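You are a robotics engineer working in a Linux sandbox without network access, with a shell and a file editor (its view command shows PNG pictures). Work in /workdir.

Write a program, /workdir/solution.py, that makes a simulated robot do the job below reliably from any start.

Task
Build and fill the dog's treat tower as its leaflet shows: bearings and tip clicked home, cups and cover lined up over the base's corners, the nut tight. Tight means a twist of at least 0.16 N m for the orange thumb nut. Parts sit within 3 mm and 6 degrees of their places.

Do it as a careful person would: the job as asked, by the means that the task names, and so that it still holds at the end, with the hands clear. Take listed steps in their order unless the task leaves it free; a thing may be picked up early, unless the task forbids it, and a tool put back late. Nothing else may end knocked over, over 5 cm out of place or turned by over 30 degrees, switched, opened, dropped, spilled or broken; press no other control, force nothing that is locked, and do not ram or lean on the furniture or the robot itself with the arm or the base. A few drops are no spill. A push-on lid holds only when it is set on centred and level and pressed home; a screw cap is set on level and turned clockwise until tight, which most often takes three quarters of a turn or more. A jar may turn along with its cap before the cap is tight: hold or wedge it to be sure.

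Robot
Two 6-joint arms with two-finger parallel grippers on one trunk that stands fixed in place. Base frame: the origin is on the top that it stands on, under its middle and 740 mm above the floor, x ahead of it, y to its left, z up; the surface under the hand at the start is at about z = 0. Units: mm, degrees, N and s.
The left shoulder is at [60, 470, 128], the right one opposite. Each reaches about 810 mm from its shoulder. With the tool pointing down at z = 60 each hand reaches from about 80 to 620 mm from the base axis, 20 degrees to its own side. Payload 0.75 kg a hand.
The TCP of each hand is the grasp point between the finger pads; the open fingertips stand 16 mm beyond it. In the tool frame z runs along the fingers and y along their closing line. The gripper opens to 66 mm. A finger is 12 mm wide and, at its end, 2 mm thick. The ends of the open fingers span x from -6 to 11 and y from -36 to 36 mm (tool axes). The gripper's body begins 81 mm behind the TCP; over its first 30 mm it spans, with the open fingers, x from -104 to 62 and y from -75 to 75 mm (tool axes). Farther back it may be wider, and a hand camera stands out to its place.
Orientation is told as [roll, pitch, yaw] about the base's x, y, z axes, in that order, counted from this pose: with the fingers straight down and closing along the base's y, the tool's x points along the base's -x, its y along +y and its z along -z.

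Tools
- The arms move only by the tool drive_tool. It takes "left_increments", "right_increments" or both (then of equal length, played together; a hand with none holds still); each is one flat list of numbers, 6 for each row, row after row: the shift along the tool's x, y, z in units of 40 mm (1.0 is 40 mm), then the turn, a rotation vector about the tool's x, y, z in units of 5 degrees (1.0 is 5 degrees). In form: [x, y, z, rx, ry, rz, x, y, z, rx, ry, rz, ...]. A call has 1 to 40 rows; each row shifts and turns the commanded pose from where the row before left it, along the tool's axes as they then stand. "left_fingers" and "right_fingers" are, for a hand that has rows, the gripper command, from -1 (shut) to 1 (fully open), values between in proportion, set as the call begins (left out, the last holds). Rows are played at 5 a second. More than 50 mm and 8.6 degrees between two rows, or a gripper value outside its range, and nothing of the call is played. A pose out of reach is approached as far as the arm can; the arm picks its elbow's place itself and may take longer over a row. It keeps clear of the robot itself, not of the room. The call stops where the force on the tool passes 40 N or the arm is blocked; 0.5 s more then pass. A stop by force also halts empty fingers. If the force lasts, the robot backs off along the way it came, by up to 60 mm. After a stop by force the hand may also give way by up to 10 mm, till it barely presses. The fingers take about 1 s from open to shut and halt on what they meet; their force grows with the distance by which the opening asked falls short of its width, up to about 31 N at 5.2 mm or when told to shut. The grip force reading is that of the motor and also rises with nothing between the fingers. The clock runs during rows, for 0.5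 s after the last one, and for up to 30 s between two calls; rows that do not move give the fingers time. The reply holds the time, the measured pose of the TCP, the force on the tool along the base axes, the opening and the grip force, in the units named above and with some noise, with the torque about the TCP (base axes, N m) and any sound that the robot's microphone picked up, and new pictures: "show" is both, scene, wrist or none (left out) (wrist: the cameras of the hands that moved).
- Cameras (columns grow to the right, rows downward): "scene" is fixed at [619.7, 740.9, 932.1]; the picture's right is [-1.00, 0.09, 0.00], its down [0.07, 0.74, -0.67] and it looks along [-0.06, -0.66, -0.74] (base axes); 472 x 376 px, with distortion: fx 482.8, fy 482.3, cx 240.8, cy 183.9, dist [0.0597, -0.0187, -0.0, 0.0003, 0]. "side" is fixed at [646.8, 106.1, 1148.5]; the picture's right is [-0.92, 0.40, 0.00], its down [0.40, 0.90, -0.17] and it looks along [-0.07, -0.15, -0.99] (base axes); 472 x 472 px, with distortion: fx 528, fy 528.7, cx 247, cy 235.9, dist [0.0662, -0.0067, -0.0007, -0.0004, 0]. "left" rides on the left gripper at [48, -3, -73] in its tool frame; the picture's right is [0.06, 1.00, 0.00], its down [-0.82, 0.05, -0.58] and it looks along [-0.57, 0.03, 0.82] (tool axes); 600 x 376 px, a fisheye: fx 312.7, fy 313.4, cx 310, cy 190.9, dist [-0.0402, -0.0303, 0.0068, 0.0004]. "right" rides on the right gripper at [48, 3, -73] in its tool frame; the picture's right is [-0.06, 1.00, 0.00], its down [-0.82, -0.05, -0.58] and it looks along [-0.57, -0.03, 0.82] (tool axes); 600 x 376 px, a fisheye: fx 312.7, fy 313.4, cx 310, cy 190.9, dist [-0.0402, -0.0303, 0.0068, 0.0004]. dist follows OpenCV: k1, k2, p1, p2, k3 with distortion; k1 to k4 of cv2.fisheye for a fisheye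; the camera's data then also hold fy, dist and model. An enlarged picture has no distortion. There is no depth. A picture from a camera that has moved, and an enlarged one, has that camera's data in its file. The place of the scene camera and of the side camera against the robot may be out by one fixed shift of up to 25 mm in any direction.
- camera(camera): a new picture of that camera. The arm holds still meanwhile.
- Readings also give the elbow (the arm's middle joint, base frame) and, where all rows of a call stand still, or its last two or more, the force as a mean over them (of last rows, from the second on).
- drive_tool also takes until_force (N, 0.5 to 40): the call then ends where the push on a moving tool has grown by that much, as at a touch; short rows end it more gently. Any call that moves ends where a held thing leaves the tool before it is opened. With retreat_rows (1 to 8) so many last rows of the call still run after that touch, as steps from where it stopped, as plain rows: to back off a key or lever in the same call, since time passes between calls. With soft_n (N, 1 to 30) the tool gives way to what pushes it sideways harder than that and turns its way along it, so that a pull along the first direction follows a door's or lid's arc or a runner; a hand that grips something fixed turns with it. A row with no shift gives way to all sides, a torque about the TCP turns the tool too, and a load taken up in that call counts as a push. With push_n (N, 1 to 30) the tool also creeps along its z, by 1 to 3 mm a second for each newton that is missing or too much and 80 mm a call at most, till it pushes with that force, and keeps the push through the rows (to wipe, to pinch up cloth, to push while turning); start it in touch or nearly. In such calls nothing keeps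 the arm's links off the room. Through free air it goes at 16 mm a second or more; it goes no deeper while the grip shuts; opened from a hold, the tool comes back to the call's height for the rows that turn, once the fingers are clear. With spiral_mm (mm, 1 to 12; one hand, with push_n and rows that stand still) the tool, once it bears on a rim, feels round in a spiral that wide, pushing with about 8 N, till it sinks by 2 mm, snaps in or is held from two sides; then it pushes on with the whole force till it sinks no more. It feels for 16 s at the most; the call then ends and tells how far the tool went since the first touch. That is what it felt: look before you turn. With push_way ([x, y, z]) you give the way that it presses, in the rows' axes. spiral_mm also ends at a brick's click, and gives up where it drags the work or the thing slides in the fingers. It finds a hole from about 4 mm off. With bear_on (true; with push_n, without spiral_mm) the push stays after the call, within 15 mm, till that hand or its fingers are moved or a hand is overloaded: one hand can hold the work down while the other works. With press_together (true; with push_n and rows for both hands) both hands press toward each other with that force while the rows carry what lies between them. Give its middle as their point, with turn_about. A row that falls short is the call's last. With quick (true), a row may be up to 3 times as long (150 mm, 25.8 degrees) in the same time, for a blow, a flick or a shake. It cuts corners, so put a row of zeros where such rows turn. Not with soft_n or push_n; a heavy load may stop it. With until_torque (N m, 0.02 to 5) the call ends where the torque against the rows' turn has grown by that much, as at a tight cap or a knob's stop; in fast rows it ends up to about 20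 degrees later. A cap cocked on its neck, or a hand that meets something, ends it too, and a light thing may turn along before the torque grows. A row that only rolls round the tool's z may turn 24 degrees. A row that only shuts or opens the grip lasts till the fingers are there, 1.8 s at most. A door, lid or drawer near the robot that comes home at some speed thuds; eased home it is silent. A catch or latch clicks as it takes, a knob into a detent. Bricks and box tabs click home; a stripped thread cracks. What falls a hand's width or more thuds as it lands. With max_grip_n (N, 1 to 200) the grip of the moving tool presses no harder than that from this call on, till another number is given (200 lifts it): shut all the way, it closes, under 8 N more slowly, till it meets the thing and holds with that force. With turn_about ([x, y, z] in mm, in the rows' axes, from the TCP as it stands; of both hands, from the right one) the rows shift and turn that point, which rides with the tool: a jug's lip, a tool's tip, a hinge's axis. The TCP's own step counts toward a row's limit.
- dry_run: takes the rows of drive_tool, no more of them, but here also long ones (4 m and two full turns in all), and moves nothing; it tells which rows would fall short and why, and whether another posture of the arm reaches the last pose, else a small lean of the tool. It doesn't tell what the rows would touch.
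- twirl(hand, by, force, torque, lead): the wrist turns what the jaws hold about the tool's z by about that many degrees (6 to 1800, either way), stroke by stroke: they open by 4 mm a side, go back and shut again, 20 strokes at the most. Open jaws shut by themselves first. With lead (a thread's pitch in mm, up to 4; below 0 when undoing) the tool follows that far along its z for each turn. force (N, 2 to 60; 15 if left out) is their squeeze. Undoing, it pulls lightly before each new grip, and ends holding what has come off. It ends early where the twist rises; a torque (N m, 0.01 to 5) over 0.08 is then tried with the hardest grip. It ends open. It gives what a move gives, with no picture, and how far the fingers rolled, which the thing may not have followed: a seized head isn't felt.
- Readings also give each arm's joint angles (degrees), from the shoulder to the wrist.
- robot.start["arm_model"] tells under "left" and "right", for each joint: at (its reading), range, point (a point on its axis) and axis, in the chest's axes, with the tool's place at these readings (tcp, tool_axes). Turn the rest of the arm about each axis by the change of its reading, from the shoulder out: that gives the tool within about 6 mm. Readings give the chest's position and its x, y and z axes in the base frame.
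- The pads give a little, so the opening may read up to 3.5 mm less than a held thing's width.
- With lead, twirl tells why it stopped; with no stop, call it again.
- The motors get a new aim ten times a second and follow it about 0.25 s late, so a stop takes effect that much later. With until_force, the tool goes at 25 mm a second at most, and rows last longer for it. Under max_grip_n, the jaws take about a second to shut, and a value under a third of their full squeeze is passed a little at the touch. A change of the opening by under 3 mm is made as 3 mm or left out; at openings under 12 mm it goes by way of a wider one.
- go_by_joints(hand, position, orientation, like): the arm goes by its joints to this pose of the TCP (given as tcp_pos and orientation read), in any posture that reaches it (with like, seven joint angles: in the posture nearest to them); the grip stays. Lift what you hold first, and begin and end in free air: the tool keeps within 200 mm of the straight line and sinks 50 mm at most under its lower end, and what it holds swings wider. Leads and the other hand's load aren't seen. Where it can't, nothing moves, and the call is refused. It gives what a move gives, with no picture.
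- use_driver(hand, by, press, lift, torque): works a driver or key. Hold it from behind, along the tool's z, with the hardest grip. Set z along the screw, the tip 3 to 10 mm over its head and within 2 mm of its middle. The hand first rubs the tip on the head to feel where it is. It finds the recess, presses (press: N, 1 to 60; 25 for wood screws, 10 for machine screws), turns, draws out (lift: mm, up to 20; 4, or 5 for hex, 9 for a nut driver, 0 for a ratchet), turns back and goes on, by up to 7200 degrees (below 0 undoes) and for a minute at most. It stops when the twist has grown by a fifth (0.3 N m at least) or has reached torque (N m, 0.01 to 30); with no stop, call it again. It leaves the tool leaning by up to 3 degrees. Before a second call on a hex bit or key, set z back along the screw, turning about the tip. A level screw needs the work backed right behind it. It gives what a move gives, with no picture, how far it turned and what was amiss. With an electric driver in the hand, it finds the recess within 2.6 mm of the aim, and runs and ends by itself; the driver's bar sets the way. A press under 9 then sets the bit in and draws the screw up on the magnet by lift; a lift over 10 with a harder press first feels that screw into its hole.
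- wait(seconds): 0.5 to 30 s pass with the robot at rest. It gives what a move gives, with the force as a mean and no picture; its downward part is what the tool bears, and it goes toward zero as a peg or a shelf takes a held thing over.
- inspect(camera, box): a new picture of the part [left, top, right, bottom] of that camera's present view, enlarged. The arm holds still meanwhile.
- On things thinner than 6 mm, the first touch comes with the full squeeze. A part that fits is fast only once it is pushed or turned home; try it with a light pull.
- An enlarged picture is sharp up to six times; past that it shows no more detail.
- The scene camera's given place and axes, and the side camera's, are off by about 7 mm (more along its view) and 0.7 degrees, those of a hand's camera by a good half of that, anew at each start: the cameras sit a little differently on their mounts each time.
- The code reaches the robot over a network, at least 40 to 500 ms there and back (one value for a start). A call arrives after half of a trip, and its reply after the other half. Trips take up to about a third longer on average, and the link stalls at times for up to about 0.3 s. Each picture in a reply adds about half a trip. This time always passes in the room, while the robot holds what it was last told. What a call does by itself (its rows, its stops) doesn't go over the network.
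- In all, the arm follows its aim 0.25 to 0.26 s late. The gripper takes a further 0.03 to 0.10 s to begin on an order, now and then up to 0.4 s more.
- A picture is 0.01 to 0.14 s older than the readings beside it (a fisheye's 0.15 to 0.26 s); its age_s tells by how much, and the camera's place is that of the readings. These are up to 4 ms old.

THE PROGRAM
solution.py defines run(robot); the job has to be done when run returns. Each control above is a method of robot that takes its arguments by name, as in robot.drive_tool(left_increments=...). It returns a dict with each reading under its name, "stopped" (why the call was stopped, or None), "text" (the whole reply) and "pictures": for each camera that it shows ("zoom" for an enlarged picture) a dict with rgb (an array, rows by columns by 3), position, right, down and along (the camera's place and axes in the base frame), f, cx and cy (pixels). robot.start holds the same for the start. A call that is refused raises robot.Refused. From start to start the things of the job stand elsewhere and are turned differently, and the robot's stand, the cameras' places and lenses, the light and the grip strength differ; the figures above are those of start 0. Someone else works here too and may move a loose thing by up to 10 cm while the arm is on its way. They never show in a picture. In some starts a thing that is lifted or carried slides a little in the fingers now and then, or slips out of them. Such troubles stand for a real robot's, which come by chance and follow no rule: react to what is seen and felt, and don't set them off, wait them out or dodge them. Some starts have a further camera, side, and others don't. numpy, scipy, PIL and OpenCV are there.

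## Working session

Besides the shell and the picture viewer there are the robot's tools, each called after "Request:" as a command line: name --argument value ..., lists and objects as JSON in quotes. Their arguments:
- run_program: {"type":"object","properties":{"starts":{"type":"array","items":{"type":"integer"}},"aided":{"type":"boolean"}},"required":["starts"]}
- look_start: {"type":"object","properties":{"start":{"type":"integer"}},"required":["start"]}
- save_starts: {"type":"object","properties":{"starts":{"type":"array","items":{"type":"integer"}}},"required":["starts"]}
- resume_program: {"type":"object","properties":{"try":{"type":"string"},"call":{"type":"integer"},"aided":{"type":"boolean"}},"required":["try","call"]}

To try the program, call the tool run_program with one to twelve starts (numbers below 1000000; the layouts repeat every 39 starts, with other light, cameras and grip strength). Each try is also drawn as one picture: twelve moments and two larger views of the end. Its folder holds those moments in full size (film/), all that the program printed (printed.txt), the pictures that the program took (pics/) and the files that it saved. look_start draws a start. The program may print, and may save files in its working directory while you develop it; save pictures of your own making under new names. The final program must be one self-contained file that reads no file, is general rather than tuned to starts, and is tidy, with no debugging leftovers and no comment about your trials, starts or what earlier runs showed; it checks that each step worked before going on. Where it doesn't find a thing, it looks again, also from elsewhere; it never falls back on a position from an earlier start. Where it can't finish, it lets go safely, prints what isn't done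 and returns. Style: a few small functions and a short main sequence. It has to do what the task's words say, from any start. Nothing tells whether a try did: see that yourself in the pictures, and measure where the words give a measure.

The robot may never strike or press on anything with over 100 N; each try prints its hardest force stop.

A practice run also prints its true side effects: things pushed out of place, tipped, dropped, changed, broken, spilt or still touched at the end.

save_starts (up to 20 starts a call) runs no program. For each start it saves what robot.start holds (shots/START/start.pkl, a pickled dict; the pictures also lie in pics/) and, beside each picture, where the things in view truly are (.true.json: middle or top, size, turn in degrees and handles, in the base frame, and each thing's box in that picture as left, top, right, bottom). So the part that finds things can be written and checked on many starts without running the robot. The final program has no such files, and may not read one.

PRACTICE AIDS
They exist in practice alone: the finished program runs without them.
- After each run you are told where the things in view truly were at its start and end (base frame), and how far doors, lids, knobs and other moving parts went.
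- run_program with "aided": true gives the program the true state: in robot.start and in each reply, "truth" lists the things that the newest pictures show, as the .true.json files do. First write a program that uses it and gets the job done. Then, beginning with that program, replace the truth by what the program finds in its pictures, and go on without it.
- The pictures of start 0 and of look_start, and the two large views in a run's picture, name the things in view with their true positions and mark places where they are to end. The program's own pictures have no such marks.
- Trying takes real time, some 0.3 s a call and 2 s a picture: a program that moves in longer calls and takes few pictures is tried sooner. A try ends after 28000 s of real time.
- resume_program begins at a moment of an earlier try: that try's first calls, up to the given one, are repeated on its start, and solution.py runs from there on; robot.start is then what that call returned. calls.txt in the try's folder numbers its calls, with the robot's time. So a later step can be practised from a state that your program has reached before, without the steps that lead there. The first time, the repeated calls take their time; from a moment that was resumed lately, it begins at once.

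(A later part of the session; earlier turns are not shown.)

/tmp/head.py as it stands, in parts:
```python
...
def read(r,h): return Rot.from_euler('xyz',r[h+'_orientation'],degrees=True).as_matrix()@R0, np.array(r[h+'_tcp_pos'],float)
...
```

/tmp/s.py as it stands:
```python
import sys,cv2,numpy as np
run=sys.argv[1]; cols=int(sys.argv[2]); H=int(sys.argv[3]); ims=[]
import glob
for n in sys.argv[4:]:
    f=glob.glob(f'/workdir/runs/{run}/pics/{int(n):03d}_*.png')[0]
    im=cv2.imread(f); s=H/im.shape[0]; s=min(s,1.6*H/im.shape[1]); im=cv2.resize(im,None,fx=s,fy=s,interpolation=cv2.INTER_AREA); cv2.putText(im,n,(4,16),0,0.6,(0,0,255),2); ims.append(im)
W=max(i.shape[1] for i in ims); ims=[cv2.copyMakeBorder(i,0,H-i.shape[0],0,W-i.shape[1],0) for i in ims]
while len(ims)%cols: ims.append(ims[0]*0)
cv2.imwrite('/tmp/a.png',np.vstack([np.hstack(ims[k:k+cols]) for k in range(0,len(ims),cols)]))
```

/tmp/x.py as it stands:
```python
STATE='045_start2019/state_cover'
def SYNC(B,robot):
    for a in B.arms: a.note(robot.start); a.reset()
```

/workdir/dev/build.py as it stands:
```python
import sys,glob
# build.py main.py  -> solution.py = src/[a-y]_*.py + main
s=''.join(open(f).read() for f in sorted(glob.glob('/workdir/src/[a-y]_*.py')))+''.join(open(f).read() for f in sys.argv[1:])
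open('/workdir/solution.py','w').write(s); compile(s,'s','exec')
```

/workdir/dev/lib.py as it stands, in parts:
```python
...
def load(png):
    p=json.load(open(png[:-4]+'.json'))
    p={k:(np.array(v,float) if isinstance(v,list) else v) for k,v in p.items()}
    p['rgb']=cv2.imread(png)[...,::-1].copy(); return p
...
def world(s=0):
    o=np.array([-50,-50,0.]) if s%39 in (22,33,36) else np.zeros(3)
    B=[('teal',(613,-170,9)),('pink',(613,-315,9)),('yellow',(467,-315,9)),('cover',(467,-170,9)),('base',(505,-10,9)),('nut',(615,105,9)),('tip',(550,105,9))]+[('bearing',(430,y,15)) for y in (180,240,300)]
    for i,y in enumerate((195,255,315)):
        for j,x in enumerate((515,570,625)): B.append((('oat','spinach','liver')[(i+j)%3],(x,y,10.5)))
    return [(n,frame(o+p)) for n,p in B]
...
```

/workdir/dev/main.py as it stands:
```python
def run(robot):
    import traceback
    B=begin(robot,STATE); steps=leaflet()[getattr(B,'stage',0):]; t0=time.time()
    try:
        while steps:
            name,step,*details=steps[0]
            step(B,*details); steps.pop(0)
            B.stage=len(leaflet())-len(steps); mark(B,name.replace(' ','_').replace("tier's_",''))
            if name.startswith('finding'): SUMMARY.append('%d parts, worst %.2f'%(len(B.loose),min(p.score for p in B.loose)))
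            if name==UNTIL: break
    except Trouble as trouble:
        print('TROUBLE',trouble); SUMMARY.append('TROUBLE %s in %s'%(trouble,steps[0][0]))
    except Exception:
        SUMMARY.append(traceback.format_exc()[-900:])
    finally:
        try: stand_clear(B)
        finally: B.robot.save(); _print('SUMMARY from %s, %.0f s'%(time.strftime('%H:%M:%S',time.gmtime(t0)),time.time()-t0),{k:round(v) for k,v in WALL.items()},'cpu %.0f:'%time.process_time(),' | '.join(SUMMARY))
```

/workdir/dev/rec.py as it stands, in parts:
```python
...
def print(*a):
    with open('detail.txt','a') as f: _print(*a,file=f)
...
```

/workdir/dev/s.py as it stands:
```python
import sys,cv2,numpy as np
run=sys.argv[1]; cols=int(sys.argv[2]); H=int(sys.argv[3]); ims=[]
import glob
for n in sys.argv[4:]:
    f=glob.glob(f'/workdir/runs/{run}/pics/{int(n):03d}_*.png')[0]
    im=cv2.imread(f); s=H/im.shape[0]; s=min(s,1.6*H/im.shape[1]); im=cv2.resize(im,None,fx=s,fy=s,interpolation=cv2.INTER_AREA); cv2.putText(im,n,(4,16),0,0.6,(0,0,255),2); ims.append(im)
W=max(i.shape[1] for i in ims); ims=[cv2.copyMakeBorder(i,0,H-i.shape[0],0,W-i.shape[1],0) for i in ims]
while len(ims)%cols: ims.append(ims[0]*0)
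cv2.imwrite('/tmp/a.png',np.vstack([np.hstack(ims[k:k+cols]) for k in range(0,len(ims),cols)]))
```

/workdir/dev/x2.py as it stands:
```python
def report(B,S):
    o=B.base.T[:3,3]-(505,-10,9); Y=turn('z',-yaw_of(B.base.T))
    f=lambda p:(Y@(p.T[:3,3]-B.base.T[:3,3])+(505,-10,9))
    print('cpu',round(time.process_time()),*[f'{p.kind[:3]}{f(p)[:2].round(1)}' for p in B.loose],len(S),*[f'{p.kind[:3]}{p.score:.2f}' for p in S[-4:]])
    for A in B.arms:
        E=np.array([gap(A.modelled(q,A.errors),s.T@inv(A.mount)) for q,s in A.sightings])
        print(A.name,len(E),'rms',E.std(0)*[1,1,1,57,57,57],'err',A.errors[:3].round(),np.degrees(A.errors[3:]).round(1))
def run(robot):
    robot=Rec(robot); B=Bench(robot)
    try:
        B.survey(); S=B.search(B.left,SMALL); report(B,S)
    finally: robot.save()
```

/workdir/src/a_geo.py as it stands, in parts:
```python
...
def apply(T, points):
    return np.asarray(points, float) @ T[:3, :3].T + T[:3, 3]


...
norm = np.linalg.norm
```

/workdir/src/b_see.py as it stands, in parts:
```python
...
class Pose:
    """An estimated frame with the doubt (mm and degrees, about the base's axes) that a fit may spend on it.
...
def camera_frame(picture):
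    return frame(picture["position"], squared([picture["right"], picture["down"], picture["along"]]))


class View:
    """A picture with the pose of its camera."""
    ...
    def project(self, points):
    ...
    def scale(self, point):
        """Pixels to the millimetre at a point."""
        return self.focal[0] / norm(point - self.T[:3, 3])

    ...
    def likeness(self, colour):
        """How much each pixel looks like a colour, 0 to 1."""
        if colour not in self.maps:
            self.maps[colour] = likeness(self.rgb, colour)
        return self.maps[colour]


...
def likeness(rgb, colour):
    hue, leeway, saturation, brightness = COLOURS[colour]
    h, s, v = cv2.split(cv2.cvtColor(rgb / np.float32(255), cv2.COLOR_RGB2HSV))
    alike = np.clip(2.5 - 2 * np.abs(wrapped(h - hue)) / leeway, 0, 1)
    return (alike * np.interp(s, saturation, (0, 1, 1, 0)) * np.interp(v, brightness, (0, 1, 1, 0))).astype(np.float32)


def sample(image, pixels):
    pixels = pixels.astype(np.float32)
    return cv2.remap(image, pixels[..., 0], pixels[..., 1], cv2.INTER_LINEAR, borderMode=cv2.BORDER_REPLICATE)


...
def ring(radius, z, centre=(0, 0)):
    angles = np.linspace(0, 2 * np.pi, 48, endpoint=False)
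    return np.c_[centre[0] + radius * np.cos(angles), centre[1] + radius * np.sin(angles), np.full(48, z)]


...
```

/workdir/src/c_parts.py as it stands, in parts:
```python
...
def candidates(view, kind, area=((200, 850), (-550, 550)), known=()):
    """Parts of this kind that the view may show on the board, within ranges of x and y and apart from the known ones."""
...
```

View /tmp/b.png

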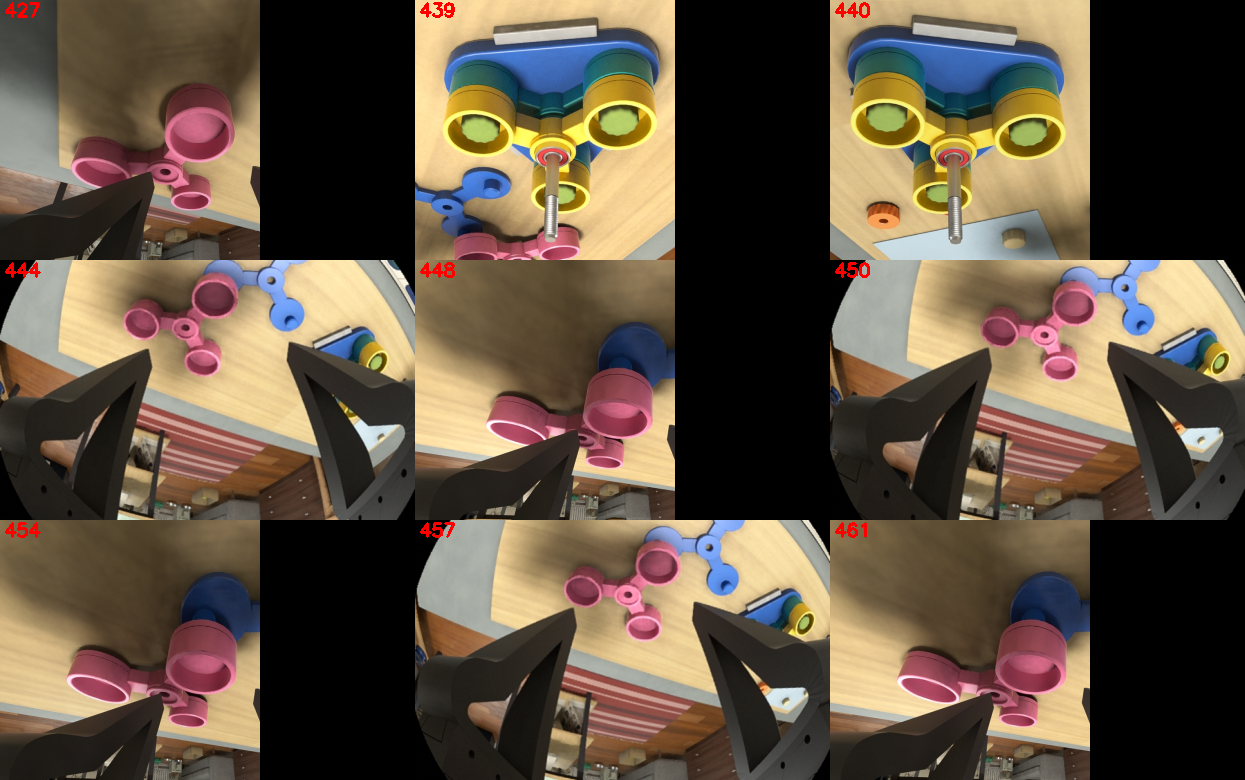

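View /tmp/a.png

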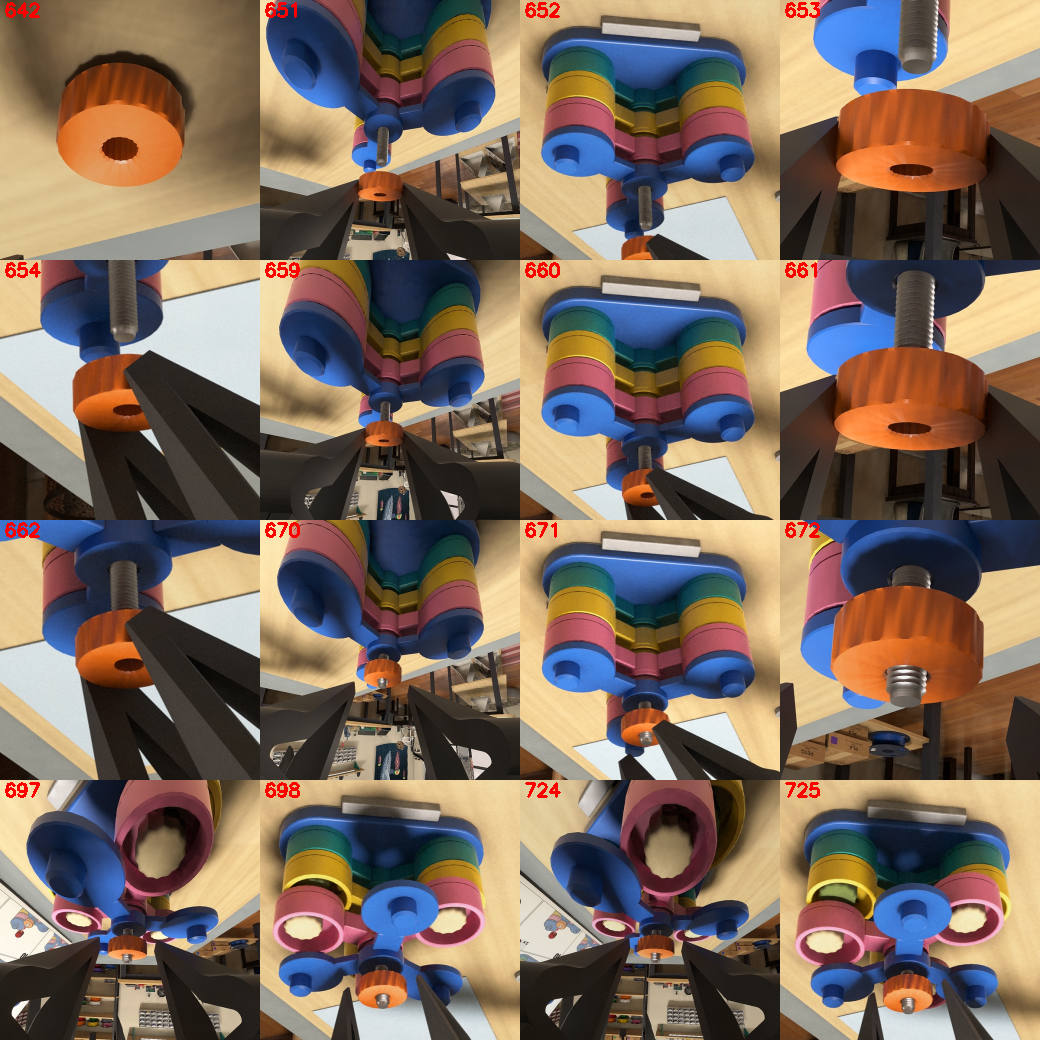

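```bash
cd /workdir && cat runs/048_start3009/printed.txt; awk '{d=$2-p; p=$2; printf "%s:%.1f%s ", $1,d,substr($4,1,1)} END{print ""}' runs/048_start3009/calls.txt | tr ' ' '\n' | sed -n '585,960p' | tr '\n' ' '; echo; grep -v "s drive_tool$\|s inspect$\|s camera$\|s go_by_joints$" runs/048_start3009/calls.txt | head; ls runs/048_start3009/film
```

```text
the bearing has clicked home at 25.9 mm
the bearing has clicked home at 47.3 mm
the bearing has clicked home at 68.3 mm
stopped: the cups can't be lined up. Not done: nut, tip
585:2.1d 586:4.0d 587:1.0g 588:0.4i 589:3.1d 590:2.6d 591:2.1d 592:4.7d 593:1.0g 594:1.1d 595:1.0d 596:0.3i 597:0.5i 598:0.5i 599:0.5i 600:2.4d 601:1.9d 602:1.0d 603:1.0d 604:0.4i 605:0.5i 606:0.5i 607:0.5i 608:2.1d 609:1.9d 610:2.0d 611:1.7d 612:1.4d 613:1.0d 614:1.1d 615:0.3i 616:0.5i 617:0.8i 618:0.5i 619:3.1d 620:1.1g 621:2.2d 622:3.9d 623:2.0d 624:4.1d 625:1.0g 626:2.3d 627:3.8d 628:2.3d 629:4.1d 630:1.0g 631:2.2d 632:3.9d 633:2.0d 634:4.1d 635:1.1g 636:2.2d 637:4.1d 638:1.8d 639:1.0d 640:1.1d 641:0.3i 642:0.5i 643:0.7i 644:0.5i 645:4.6d 646:1.1g 647:2.2d 648:4.1d 649:1.6d 650:4.1d 651:1.0g 652:2.3d 653:4.2d 654:1.9d 655:4.0d 656:1.1g 657:2.2d 658:3.9d 659:1.8d 660:4.1d 661:1.1g 662:2.2d 663:3.9d 664:1.6d 665:1.0d 666:1.1d 667:0.3i 668:0.5i 669:0.8i 670:0.5i 671:4.7d 672:1.0g 673:2.2d 674:3.9d 675:1.9d 676:4.0d 677:1.1g 678:2.2d 679:3.9d 680:2.2d 681:4.1d 682:1.0g 683:2.3d 684:3.8d 685:2.3d 686:4.1d 687:1.0g 688:2.2d 689:3.9d 690:1.8d 691:1.1d 692:1.0d 693:0.3i 694:0.5i 695:0.8i 696:0.5i 697:4.7d 698:1.0g 699:2.2d 700:3.9d 701:1.8d 702:4.1d 703:1.1g 704:2.2d 705:3.9d 706:2.2d 707:4.0d 708:1.1g 709:2.2d 710:3.9d 711:1.8d 712:4.1d 713:1.1g 714:2.2d 715:3.9d 716:2.0d 717:1.0d 718:1.1d 719:0.3i 720:0.5i 721:0.7i 722:0.5i 723:4.7d 724:1.0g 725:2.3d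 726:3.8d 727:2.0d 728:4.1d 729:1.1g 730:2.2d 731:3.9d 732:1.6d 733:4.1d 734:1.0g 735:2.2d 736:4.3d 737:2.0d 738:4.1d 739:1.1g 740:2.2d 741:3.9d 742:2.0d 743:1.0d 744:1.1d 745:0.3i 746:0.5i 747:0.8i 748:0.5i 749:4.7d 750:1.0g 751:2.4d 752:3.9d 753:1.8d 754:4.1d 755:1.0g 756:2.3d 757:3.8d 758:2.3d 759:4.1d 760:1.0g 761:2.2d 762:3.9d 763:1.8d 764:4.1d 765:1.1g 766:2.2d 767:3.8d 768:1.9d 769:1.0d 770:1.1d 771:0.3i 772:0.5i 773:0.8i 774:0.5i 775:4.8d 776:1.0g 777:2.3d 778:3.8d 779:1.7d 780:4.0d 781:1.1g 782:2.2d 783:3.9d 784:1.8d 785:4.1d 786:1.0g 787:2.3d 788:4.0d 789:1.8d 790:4.1d 791:1.0g 792:2.3d 793:3.8d 794:1.7d 795:1.0d 796:1.0d 797:0.4i 798:0.5i 799:0.8i 800:0.5i 801:4.7d 802:1.0g 803:2.3d 804:2.0d 805:1.8d 806:2.1d 807:1.8d 808:1.9d 809:1.8d 810:1.9d 811:2.0d 812:4.1d 813:1.0g 814:2.3d 815:2.0d 816:1.9d 817:2.0d 818:1.8d 819:1.9d 820:1.8d 821:1.9d 822:2.0d 823:4.1d 824:1.0g 825:2.3d 826:2.0d 827:1.9d 828:2.0d 829:1.8d 830:1.9d 831:1.8d 832:1.9d 833:1.8d 834:4.1d 835:1.0g 836:2.3d 837:2.0d 838:1.8d 839:2.1d 840:1.8d 841:1.9d 842:1.8d 843:2.0d 844:1.9d 845:3.3d 846:1.8d 847:1.0d 848:1.1d 849:0.3i 850:0.5i 851:1.2i 852:0.5i 853:2.2d 854:3.3d 855:1.1g 856:3.0d 857:1.1g 858:1.0g 859:2.4d 860:1.7d 861:1.6d 862:2.0d 863:1.9d 864:3.3d 865:1.6d 866:1.0d 867:1.1d 868:0.3i 869:0.5i 870:1.2i 871:0.5i 872:2.2d 873:3.2d 874:1.1g 875:2.5d 876:1.1g 877:1.0g 878:2.5d 879:1.6d 880:1.6d 881:2.1d 882:1.8d 883:3.3d 884:1.6d 885:1.0d 886:1.1d 887:0.3i 888:0.5i 889:1.2i 890:0.5i 891:2.2d 892:3.2d 893:1.1g 894:2.9d 895:1.0g 896:1.1g 897:2.4d 898:1.7d 899:1.6d 900:2.0d 901:1.9d 902:3.5d 903:1.8d 904:1.0d 905:1.0d 906:0.4i 907:0.5i 908:1.3i 909:0.5i 910:2.3d 911:2.8d 912:1.1g 913:2.8d 914:3.1d 915:1.6d 916:1.6d 917:2.1d 918:1.6d 919:2.9d 920:1.6d 921:1.0d 922:1.1d 923:0.3i 924:0.5i 925:1.2i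 926:0.4i 927:2.3d 928:3.0d 929:1.1g 930:2.9d 931:2.6d 932:5.7d 933:2.0d 934:1.9d 935:3.7d 936:1.6d 937:1.0d 938:1.1d 939:0.3i 940:0.5i 941:1.2i 942:0.5i 943:2.3d 944:3.2d 945:1.1g 946:2.8d 947:2.7d 948:2.4d 949:2.0d 950:1.9d 951:3.3d 952:1.8d 953:1.8d 954:3.7d 955:1.8d 956:3.5d  
00_0s.png
01_53s.png
02_104s.png
03_168s.png
04_269s.png
05_419s.png
06_574s.png
07_750s.png
08_929s.png
09_1147s.png
10_1414s.png
11_1689s.png
```

```bash
cd /workdir && python3 dev/s.py 048_start3009 5 240 752 779 806 833 859 912 913 932 951 971 987 988 989 990 915
```

```text
(no output)
```

View /tmp/a.png

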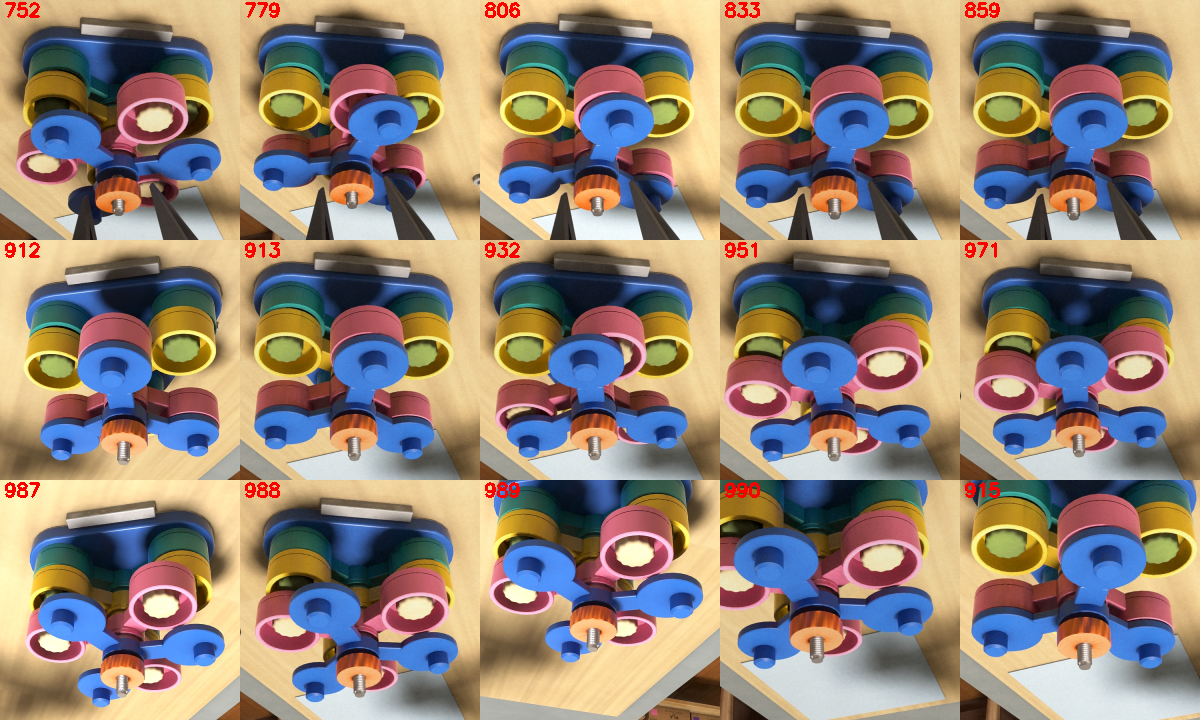

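```bash
cd /workdir && python3 dev/s.py 048_start3009 3 420 672 673 699 700 726 727; python3 - <<'E'
import json,glob,numpy as np
np.set_printoptions(precision=2,suppress=True)
for run,ns in (('048_start3009',(651,659,670,697,724,751,778,805,832,858)),):
    for n in ns:
        p=json.load(open(glob.glob(f'/workdir/runs/{run}/pics/{n}_*.json')[0])); print(n,p['position'],p['along'],p.get('age_s'))
E
```

```text
651 [446.5, 52.7, 165.4] [0.6479, -0.717, -0.2572] 0.24
659 [446.2, 53.4, 148.5] [0.6435, -0.7213, -0.2565] 0.238
670 [446.6, 53.1, 150.2] [0.6401, -0.7233, -0.2588] 0.244
697 [516.7, 75.3, 133.8] [-0.1308, -0.949, -0.2869] 0.223
724 [516.7, 74.9, 133.7] [-0.1313, -0.9491, -0.2864] 0.233
751 [517.4, 75.2, 132.5] [-0.1324, -0.9494, -0.2848] 0.241
778 [518.6, 75.9, 131.3] [-0.1379, -0.9472, -0.2893] 0.248
805 [517.8, 75.3, 130.6] [-0.1327, -0.9483, -0.2883] 0.246
832 [518.0, 76.1, 128.9] [-0.1377, -0.9477, -0.288] 0.25
858 [517.7, 76.2, 128.3] [-0.1359, -0.9485, -0.2862] 0.23
```

View /tmp/a.png

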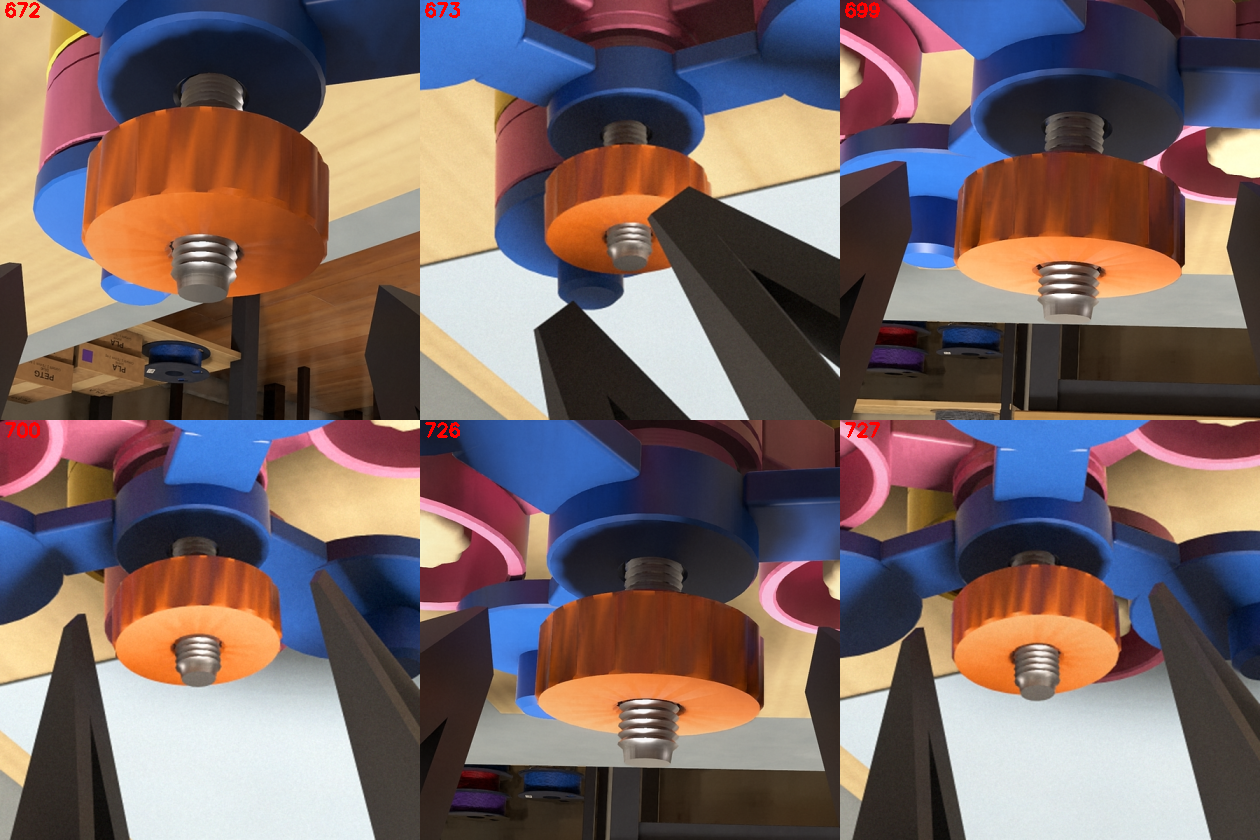

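```bash
cd /workdir
echo "UNTIL=\"teal tier's bearing\"" > /tmp/x.py && python3 dev/build.py dev/rec.py dev/main.py /tmp/x.py
```

```text
(no output)
```

Request:
run_program --starts '[3002]'

```text
start 3002: the program ran to its end; ended at 322 s after 159 calls; force stops 0; side effects: none; picture: runs/049_start3002/film.png
truly, at the start (base frame, mm): cup tier middle [601.0, -170.0, 19.0], turned 90.0 degrees; liver treat middle [625.0, 195.0, 17.0], turned 90.0 degrees; liver treat middle [570.0, 255.0, 17.0], turned 140.0 degrees; liver treat middle [515.0, 315.0, 17.0], turned -170.0 degrees; cup tier middle [455.0, -315.0, 19.0], turned 90.0 degrees; spinach treat middle [570.0, 195.0, 17.0], turned 115.0 degrees; spinach treat middle [515.0, 255.0, 17.0], turned 165.0 degrees; spinach treat middle [625.0, 315.0, 17.0], turned -145.0 degrees; cup tier middle [601.0, -315.0, 19.0], turned 90.0 degrees; oat treat middle [515.0, 195.0, 17.0], turned 140.0 degrees; oat treat middle [625.0, 255.0, 17.0], turned -170.0 degrees; oat treat middle [570.0, 315.0, 17.0], turned -120.0 degrees; treat tower cover middle [455.0, -170.0, 17.0], turned 90.0 degrees; skate bearing middle [430.0, 180.0, 19.0], turned 90.0 degrees; skate bearing middle [430.0, 240.0, 19.0], turned 90.0 degrees; skate bearing middle [430.0, 300.0, 19.0], turned 90.0 degrees
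truly, at the end (base frame, mm): cup tier middle [493.0, -10.0, 31.0], turned 90.0 degrees; liver treat middle [625.0, 195.0, 17.0], turned 90.0 degrees; liver treat middle [570.0, 255.0, 17.0], turned 140.0 degrees; liver treat middle [515.0, 315.0, 17.0], turned -170.0 degrees; cup tier middle [455.0, -315.0, 19.0], turned 90.0 degrees; spinach treat middle [570.0, 195.0, 17.0], turned 115.0 degrees; spinach treat middle [515.0, 255.0, 17.0], turned 165.0 degrees; spinach treat middle [625.0, 315.0, 17.0], turned -145.0 degrees; cup tier middle [601.0, -315.0, 19.0], turned 90.0 degrees; oat treat middle [515.0, 195.0, 17.0], turned 140.0 degrees; oat treat middle [625.0, 255.0, 17.0], turned -170.0 degrees; oat treat middle [570.0, 315.0, 17.0], turned -120.0 degrees; treat tower cover middle [455.0, -170.0, 17.0], turned 90.0 degrees; skate bearing middle [430.0, 180.0, 19.0], turned 90.0 degrees; skate bearing middle [430.0, 240.0, 19.0], turned 90.0 degrees; skate bearing middle [430.0, 300.0, 19.0], turned 90.0 degrees
SUMMARY from 13:35:04, 368 s {'go_by_joints': 9, 'drive_tool': 285, 'camera': 27, 'inspect': 31} cpu 20: 18 parts, worst 0.40 | missed  | found [549.38 103.22  14.92] | missed  | found [551.57 105.33  14.56] | missed  | found [551.67 105.59  15.01] | missed  | found [554.46 106.83  14.78] | missed  | found [557.93 107.04  14.62] | missed  | found [560.91 108.29  15.14] | TROUBLE the bearing part can't be brought to the tower in teal tier's bearing
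```

```bash
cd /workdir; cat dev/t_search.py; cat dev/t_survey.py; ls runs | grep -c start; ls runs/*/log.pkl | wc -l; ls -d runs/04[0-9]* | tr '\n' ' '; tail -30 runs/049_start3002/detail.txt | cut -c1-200
```

```text
exec(open('/workdir/dev/lib.py').read())
for f in sys.argv[1:]:
    d=restore(f'/workdir/dev/surv/{f}'); s=int(f.split('start')[1][:-4])
    B=next(x for x in d if isinstance(x,Bench)) if isinstance(d,(tuple,list)) else d
    views=next(x for x in d if isinstance(x,list)) if isinstance(d,(tuple,list)) else B.V
    B.loose=[p for p in B.loose if p.kind in LOBED]
    hand=[v for v in views if v.model=='fisheye']
    W=world(s); M=B.base.T@inv(dict(W)['base'])
    area=(B.base.middle[0]+np.array([-140,165]),B.base.middle[1]+np.array([-120,430]))
    found=[p for v in hand for k in set(SMALL) for p in candidates(v,k,area,B.tower+B.loose)]
    parts=share_out(found,SMALL)
    err=lambda p:min(norm((p.T-M@T)[:2,3]) for n,T in W if n==p.kind)
    votes=lambda p:sum(o.score for o in found+[p] if o.kind==p.kind and norm(o.middle-p.middle)<10)
    bad=sorted([(round(votes(p),2),p.kind) for p in found if err(p)>10],reverse=True)[:2]
    w=min(parts,key=votes)
    print(f,len(hand),len(parts),'max err %.1f'%max(map(err,parts)),'least votes %.2f %s'%(votes(w),w.kind),'false',bad,flush=True)
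exec(open('/workdir/dev/lib.py').read()); import time
exec(open('/workdir/dev/x2.py').read())
for r in sys.argv[1:]:
    B=Bench(Replay(r)); B.survey()
    try: S=B.search(B.left,SMALL)
    except Exception as e: S=[]; print(repr(e))
    print(r); report(B,S)
123
84
runs/040_start1018 runs/040_start1024 runs/040_start1028 runs/040_start1029 runs/040_start1030 runs/040_start1031 runs/040_start1032 runs/040_start1033 runs/040_start1034 runs/040_start1035 runs/040_start1038 runs/040_start1051 runs/042_start31 runs/043_start31 runs/044_start1030 runs/044_start2003 runs/044_start2011 runs/044_start2013 runs/044_start2017 runs/044_start2019 runs/044_start2020 runs/044_start2032 runs/045_start2011 runs/045_start2013 runs/045_start2017 runs/045_start2019 runs/046_start2017 runs/046_start2019 runs/046_start2101 runs/046_start2102 runs/046_start2103 runs/046_start2104 runs/046_start2105 runs/046_start2106 runs/047_start2019 runs/048_start3000 runs/048_start3001 runs/048_start3002 runs/048_start3003 runs/048_start3004 runs/048_start3005 runs/048_start3006 runs/048_start3007 runs/048_start3008 runs/048_start3009 runs/048_start3010 runs/048_start3011 runs/049_start3002 visit {'kind': 'yellow', 'arm': 'right', 'score': 0.75}
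# finding_the_parts call 46
d001 sight teal 0.58 [-1.38 -0.06  0.13  0.    0.    0.01]
way {'room': np.float64(12.9)}
d002 align teal [0.66 0.48] [ 1.25  1.25  0.66 -0.01 -0.41 -0.38] at [ -1.23   1.12 121.33] cams [-2.2  0.8 -2. ] [ 0.5  0.7 -0.6]
peck off [ 0.53  0.64 -1.37] w 40.9 F [0.8 1.1 1.3] 
d003 align teal [0.72 0.47] [ 0.21 -0.04 -0.31 -0.08 -0.06  0.06] at [  0.07  -0.1  104.28] cams [-2.   1.1 -2.2] [ 0.2 -0.  -1. ]
d004 align teal [0.71 0.39] [ 0.32 -0.22 -0.38  0.04 -0.05 -0.07] at [-0.31 -0.16 16.02] cams [-2.8  0.4 -2.7] [ 0.  -0.2 -1.2]
d005 align teal [0.84 0.8 ] [-0.04 -0.03 -3.36  0.12 -0.26 -0.21] at [-0.04 -0.03 11.64] cams [-2.6  0.6 -2.8] [-0.3  0.5 -0.5]
yaws {'yaws': array([-0.21]), 'h': np.float64(11.6)}
# teal_tier call 95
d006 sight bearing 0.34 [-1.81 -5.45 -0.55  0.    0.    0.  ]
missed off [-0.42 -2.02  1.57] w 14.3 F [ 2.7 -1.5 -0.1] 
found {'at': array([549.38, 103.22,  14.92]), 'score': 0.5999141269259982}
d008 sight bearing 0.27 [-1.75  3.17 -0.43  0.    0.    0.  ]
missed off [ 0.62  0.56 -0.22] w 14.3 F [-1.2  0.1 -0.7] 
found {'at': array([551.57, 105.33,  14.56]), 'score': 0.5029185911019644}
d010 sight bearing 0.27 [-1.57  3.46 -0.5   0.    0.    0.  ]
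missed off [-2.22 -2.5  -0.28] w 13.9 F [-2.5  0.7 -0.2] 
found {'at': array([551.67, 105.59,  15.01]), 'score': 0.5908381872706943}
d012 sight bearing 0.30 [-0.35  3.96 -0.42  0.    0.    0.  ]
missed off [-0.98  0.68 -1.24] w 14.0 F [-2.2  0.3 -0.1] 
found {'at': array([554.46, 106.83,  14.78]), 'score': 0.4153713285923004}
d014 sight bearing 0.32 [-1.51  4.11 -0.59  0.    0.    0.  ]
missed off [ 0.02  0.28 -0.94] w 14.2 F [-2.9  1.2 -0.3] 
found {'at': array([557.93, 107.04,  14.62]), 'score': 0.6821008523305258}
d016 sight bearing 0.31 [-2.22  6.11 -0.19  0.    0.    0.  ]
missed off [ 1.48  0.86 -0.65] w 14.2 F [ 0.4 -0.4  0.6] 
found {'at': array([560.91, 108.29,  15.14]), 'score': 0.45445919036865234}
TROUBLE the bearing part can't be brought to the tower
```

```bash
cd /workdir && cat > dev/t_red.py <<'E'
exec(open('/workdir/dev/lib.py').read())
rows=[]
for run in sorted(glob.glob('/workdir/runs/0[34][0-9]_start*')):
    s=int(run.split('start')[1]); 
    if int(run.split('/')[-1][:3])<36: continue
    fs=sorted(glob.glob(run+'/pics/*.png'),key=lambda f:int(f.split('/')[-1].split('_')[0]))
    r=[i for i,f in enumerate(fs[:45]) if f.endswith('_right.png')]
    if len(r)<6: continue
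    pics=[f for f in fs[r[-1]:r[-1]+9] if f.endswith('_left.png')][:4]
    W=[(n,T) for n,T in world(s) if n in('tip','bearing')]
    for f in pics:
        p=load(f); v=View(p,Pose(camera_frame(p)))
        for kind in('tip','bearing'):
            for c in candidates(v,kind,((330,660),(20,380))):
                d,n=min((norm((c.T-T)[:2,3]),n) for n,T in W)
                top=7 if kind=='bearing' else 12
                core=sample(v.likeness('red'),v.project(apply(c.T,np.vstack([ring(1.5,top),ring(3.5,top)])))[None]).mean()
                rows.append((run.split('/')[-1],kind,n if d<30 else 'none',c.score,core,v.scale(c.middle)))
pickle.dump(rows,open('/tmp/red.pkl','wb'))
for kind in('tip','bearing'):
    for n in('tip','bearing','none'):
        a=np.array([r[3:] for r in rows if r[1]==kind and r[2]==n])
        if len(a): print(kind,'at',n,len(a),'score',np.percentile(a[:,0],[0,5,50,95,100]),'core',np.percentile(a[:,1],[0,2,50,98,100]))
E
time python3 dev/t_red.py
```

```text
tip at tip 239 score [0.25 0.32 0.71 0.87 0.92] core [0.97 1.   1.   1.   1.  ]
tip at bearing 255 score [0.04 0.1  0.31 0.49 0.54] core [0.   0.   0.   0.18 0.6 ]
tip at none 56 score [0.01 0.02 0.1  0.34 0.88] core [0.02 0.05 0.89 1.   1.  ]
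bearing at tip 239 score [0.21 0.34 0.53 0.74 0.81] core [1. 1. 1. 1. 1.]
bearing at bearing 254 score [0.03 0.25 0.5  0.61 0.68] core [0.   0.   0.   0.   0.07]
bearing at none 103 score [0.01 0.09 0.2  0.48 0.59] core [0.15 0.18 0.99 1.   1.  ]
real	0m32.657s
user	0m29.889s
sys	0m2.534s
```

```bash
cd /workdir && for d in runs/0[34]*; do [ -f $d/detail.txt ] && grep -H -E "SLIP|^found|^missed|BIND|STOP" $d/detail.txt | sed 's/runs\///; s/\/detail.txt//' | cut -c1-130; done | grep -v "049_\|036_start8" | head -70; ls runs/0[34]*/detail.txt | wc -l
```

```text
036_start2:BIND off [1.17 1.21 7.57] w 40.8 F [-4.5 -2.  13.2] 
036_start2:BIND off [0.69 1.86 8.87] w 40.8 F [-4.4 -3.4 13.6] 
036_start22:found {'at': array([ 559.36, -200.76,    9.  ]), 'score': 0.6003116038400759}
036_start22:BIND off [0.83 1.27 7.75] w 40.6 F [-3.9 -3.6 10. ] 
036_start22:BIND off [0.02 0.96 6.86] w 40.6 F [-4.5 -3.7 11. ] 
036_start22:BIND off [0.44 0.25 7.24] w 40.6 F [-5.  -4.9 13.6] 
036_start3:BIND off [0.85 0.9  6.76] w 40.6 F [-3.2 -1.2 13.4] 
036_start4:STOP call 13 stopped in row 15 (left hand): the arm was blocked (forearm on something outside); the commanded pose is n
036_start4:BIND off [ 1.85 -0.79  9.53] w 39.7 F [-4.6 -4.8 14.6] stops so far: 1
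036_start4:BIND off [0.38 1.31 9.09] w 40.7 F [-4.4 -3.6 13.1] stops so far: 1
036_start5:found {'at': array([ 607.56, -135.07,    9.  ]), 'score': 0.5604125663712226}
036_start5:found {'at': array([414.59, 221.69,  13.47]), 'score': 0.517475962638855}
036_start6:BIND off [0.77 0.43 5.3 ] w 40.8 F [-3.7 -4.2  4.8] 
036_start6:BIND off [ 0.56  0.98 11.56] w 40.8 F [-3.1 -3.4 14.7] 
036_start6:BIND off [0.44 1.4  8.31] w 40.6 F [-5.1 -3.2 11.7] 
036_start7:found {'at': array([ 529.56, -367.04,    9.  ]), 'score': 0.4750360182935418}
036_start7:STOP call 384 stopped in row 7 (right hand): the held thing left the tool; the commanded pose is now the measured one
036_start7:SLIP {'kind': 'pink', 'at': array([  33.98, -199.71,   29.89])}
036_start7:found {'at': array([ 519.7 , -316.92,    9.  ]), 'score': 0.5889114454004444}
036_start9:BIND off [ 2.08  2.02 10.92] w 40.8 F [-4.2 -4.5 14.1] 
037_start11:found {'at': array([ 504.6, -147. ,    9. ]), 'score': 0.4713273996996415}
037_start13:BIND off [0.85 2.14 8.79] w 41.1 F [-4.9 -4.3 13.4] 
037_start13:BIND off [ 0.06  1.39 10.49] w 40.7 F [-6.1 -4.1 12.6] 
037_start20:BIND off [0.27 1.39 9.11] w 40.7 F [-4.5 -3.3 13.7] 
037_start20:BIND off [-0.32  0.44  6.28] w 40.7 F [-2.  -1.1 13. ] 
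037_start28:BIND off [ 1.01 -1.28 11.95] w 20.8 F [ 1.2 -2.4  4.3] 
037_start28:found {'at': array([ 543.96, -307.36,    9.  ]), 'score': 0.498954459644149}
037_start30:BIND off [0.69 0.93 6.77] w 41.0 F [-5.1 -4.6  4.6] 
037_start30:BIND off [ 0.72  1.57 11.64] w 41.0 F [-3.1 -2.7 14.9] 
037_start30:BIND off [ 0.6   2.31 11.06] w 41.0 F [-5.5 -3.7 13.8] 
037_start30:STOP call 422 stopped in row 6 (right hand): the held thing left the tool; the commanded pose is now the measured one
037_start30:SLIP {'kind': 'pink', 'at': array([  53.02, -207.25,   26.75])}
037_start30:found {'at': array([ 568.09, -278.59,    9.  ]), 'score': 0.6617310633431653}
037_start31:BIND off [0.11 1.56 8.32] w 41.0 F [-6.4 -6.7 12.8] 
037_start31:BIND off [0.25 0.74 6.82] w 41.0 F [-7.9 -8.5  5.7] 
037_start31:BIND off [0.78 1.23 5.89] w 41.0 F [ -8.3 -10.1   4.8] 
037_start31:BIND off [ 0.31  1.48 11.61] w 41.0 F [-5.3 -5.1 14. ] 
037_start33:BIND off [0.13 1.37 8.57] w 41.1 F [-5.5 -6.3 12.8] 
037_start33:BIND off [0.12 1.67 6.17] w 40.7 F [-6.1 -6.5  5. ] 
037_start33:BIND off [0.32 1.64 6.21] w 40.7 F [-7.3 -6.9  6.4] 
037_start33:BIND off [0.51 1.45 5.72] w 40.7 F [-7.5 -7.8  6.2] 
037_start33:BIND off [ 0.35  1.63 11.74] w 40.7 F [-5.9 -5.6 17.8] 
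037_start33:BIND off [0.55 1.44 8.25] w 41.1 F [-5.2 -5.3 12.4] 
037_start33:BIND off [-0.19  1.58  8.89] w 41.1 F [-5.6 -5.6 13.5] 
037_start33:BIND off [-0.32  1.31  5.7 ] w 41.1 F [-6.3 -6.6  6.9] 
037_start4:BIND off [0.39 1.68 6.96] w 41.0 F [-3.3 -2.7 12.4] 
037_start4:BIND off [0.23 1.36 6.02] w 41.0 F [-6.6 -7.7  4.8] 
039_start33:STOP call 129 stopped in row 5 (right hand): the held thing left the tool; the commanded pose is now the measured one
044_start2003:found {'at': array([ 518.23, -322.37,    9.  ]), 'score': 0.4840204737057137}
044_start2011:BIND off [0.   1.97 7.59] w 40.8 F [-4.7 -3.9  9.7] 
044_start2011:BIND off [-0.25  1.15  5.05] w 40.8 F [-6.2 -6.8  6. ] 
044_start2017:BIND off [0.45 1.25 8.02] w 40.8 F [-3.4 -3.2 13.3] 
044_start2017:found {'at': array([602.44, 150.18,   7.1 ]), 'score': 0.6392519412617808}
044_start2020:BIND off [0.49 1.83 9.43] w 41.0 F [-4.6 -4.7 13.4] 
044_start2020:BIND off [-0.13  1.33  7.02] w 40.8 F [-3.8 -3.8 11.6] 
044_start2032:BIND off [0.07 1.35 5.89] w 12.5 F [-1.9 -1.6  6.8] 
045_start2011:BIND off [-0.47  1.89  7.81] w 40.8 F [-6.5 -4.6 11.9] 
045_start2017:BIND off [ 1.08 -1.02 12.25] w 20.7 F [ 1.2 -0.4  4.8] 
045_start2017:BIND off [ 1.33 -2.29  8.47] w 20.7 F [-0.2  0.7  9. ] 
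045_start2017:BIND off [ 1.71 -2.78 11.9 ] w 20.7 F [-4.1  3.6  4.3] 
045_start2019:found {'at': array([596.36,  40.65,   9.04]), 'score': 0.3744139549062739}
045_start2019:missed off [ 11.5  -10.79  57.58] w 0.0 F [ 4.2 -2.9  1.1] 
045_start2019:found {'at': array([597.12,  40.47,   8.04]), 'score': 0.6057511630423662}
045_start2019:missed off [12.75 -7.6  55.53] w 0.0 F [ 1.6 -1.4 -1.5] 
045_start2019:found {'at': array([597.2 ,  40.2 ,   7.66]), 'score': 0.5778308295929966}
045_start2019:missed off [13.23 -8.4  57.63] w 0.0 F [ 3.  -2.3 -0.4] 
045_start2019:found {'at': array([597.25,  40.41,   8.04]), 'score': 0.5846883526468125}
045_start2019:missed off [13.97 -6.82 57.38] w 0.0 F [ 2.9 -1.7  0.1] 
045_start2019:found {'at': array([597.55,  40.36,   7.75]), 'score': 0.5620961056250123}
045_start2019:missed off [14.19 -4.97 56.94] w 0.0 F [-0.5 -0.3  0.7] 
57
```

```bash
cd /workdir && for d in runs/04[4-7]* runs/03[67]*; do [ -f $d/detail.txt ] && echo $(basename $d) $(grep -E "^push" $d/detail.txt | grep snap | awk '{print $1}' | tr '\n' ' '); done; grep -E "^push" runs/046_start2104/detail.txt | cut -c1-150
```

```text
044_start1030 push20 push20 push25 push20
044_start2003 push25 push25 push25
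044_start2011 push25 push25 push25 push15
044_start2013 push20 push20 push20 push20
044_start2017 push25 push20 push25
044_start2019 push30 push20 push25
044_start2020 push25 push20 push25 push25
044_start2032 push25 push25 push25 push20
045_start2011 push25 push25 push25 push20
045_start2013 push20 push25 push20 push20
045_start2017
045_start2019 push30 push20 push25
046_start2017 push25 push25 push20 push15
046_start2019 push25 push20 push20
046_start2101 push20 push25 push20 push20
046_start2102 push25 push20 push30
046_start2103 push25 push25 push25
046_start2104 push30 push25 push25 push20
046_start2105 push25 push20 push25
046_start2106 push20 push30 push20 push25
047_start2019 push20
036_start10 push30 push25 push25
036_start2 push25 push20 push25 push25
036_start22 push20 push25 push25 push25
036_start24 push25 push25
036_start3 push20 push25 push25 push25
036_start30 push25
036_start4 push20 push25 push20 push30
036_start5 push25 push30 push25 push20
036_start6 push25 push20 push25 push20
036_start7 push25 push20 push25 push25
036_start8 push25 push20 push25
036_start9 push25 push25 push25 push20
037_start10 push25 push25 push25
037_start11 push20 push25 push20 push25
037_start12 push20 push25 push25 push20
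037_start13 push20 push20 push20 push20
037_start20 push30 push30 push25
037_start24 push25 push25 push25
037_start28 push25 push25 push20 push20
037_start30 push25 push25 push25 push25
037_start31 push25 push30 push25 push20
037_start33 push25 push25 push20 push20
037_start37 push25 push25 push20
037_start4 push20 push20 push25
push10 off [ 0.28 -0.46  1.07] w 13.6 F [ 1.8 -2.4  8.7] 
push15 off [ 0.2  -0.37  0.68] w 13.6 F [ 5.3 -6.3 14.1] 
push20 off [ 0.02 -0.3   0.39] w 13.6 F [ 4.7 -4.3 18.3] 
push25 off [-0.12 -0.16  0.28] w 13.6 F [ 4.6 -5.6 21.7] 
push30 off [-0.19  0.31 -0.59] w 13.6 F [ 5.8 -6.6 29.3] heard: snap
push10 off [ 0.84 -0.18  0.96] w 13.6 F [ 2.7 -3.5  7.6] 
push15 off [ 0.53 -0.1   0.77] w 13.6 F [ 5.3 -4.3 14. ] 
push20 off [ 0.45 -0.05  0.53] w 13.6 F [ 7.2 -7.4 17.8] 
push25 off [ 0.08  0.45 -0.26] w 13.6 F [ 4.7 -3.6 21.2] heard: snap
push10 off [ 0.1  -0.8   0.85] w 14.2 F [ 1.6 -3.4  8.6] 
push15 off [-0.05 -0.71  0.66] w 14.2 F [ 5.  -6.7 13.8] 
push20 off [-0.46 -0.82  0.56] w 14.2 F [ 2.2 -4.  16. ] 
push25 off [-0.64 -0.43 -0.43] w 14.2 F [ 7.1 -6.3 22.6] heard: snap
push10 off [-0.05 -0.33  5.55] w 16.8 F [ 1.5 -1.9  6.9] 
push15 off [-0.05 -0.53  4.05] w 16.8 F [ 3.7 -4.1 14.5] 
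push20 off [-0.25 -0.28 -0.29] w 16.8 F [ 5.9 -5.5 19. ] heard: snap
```

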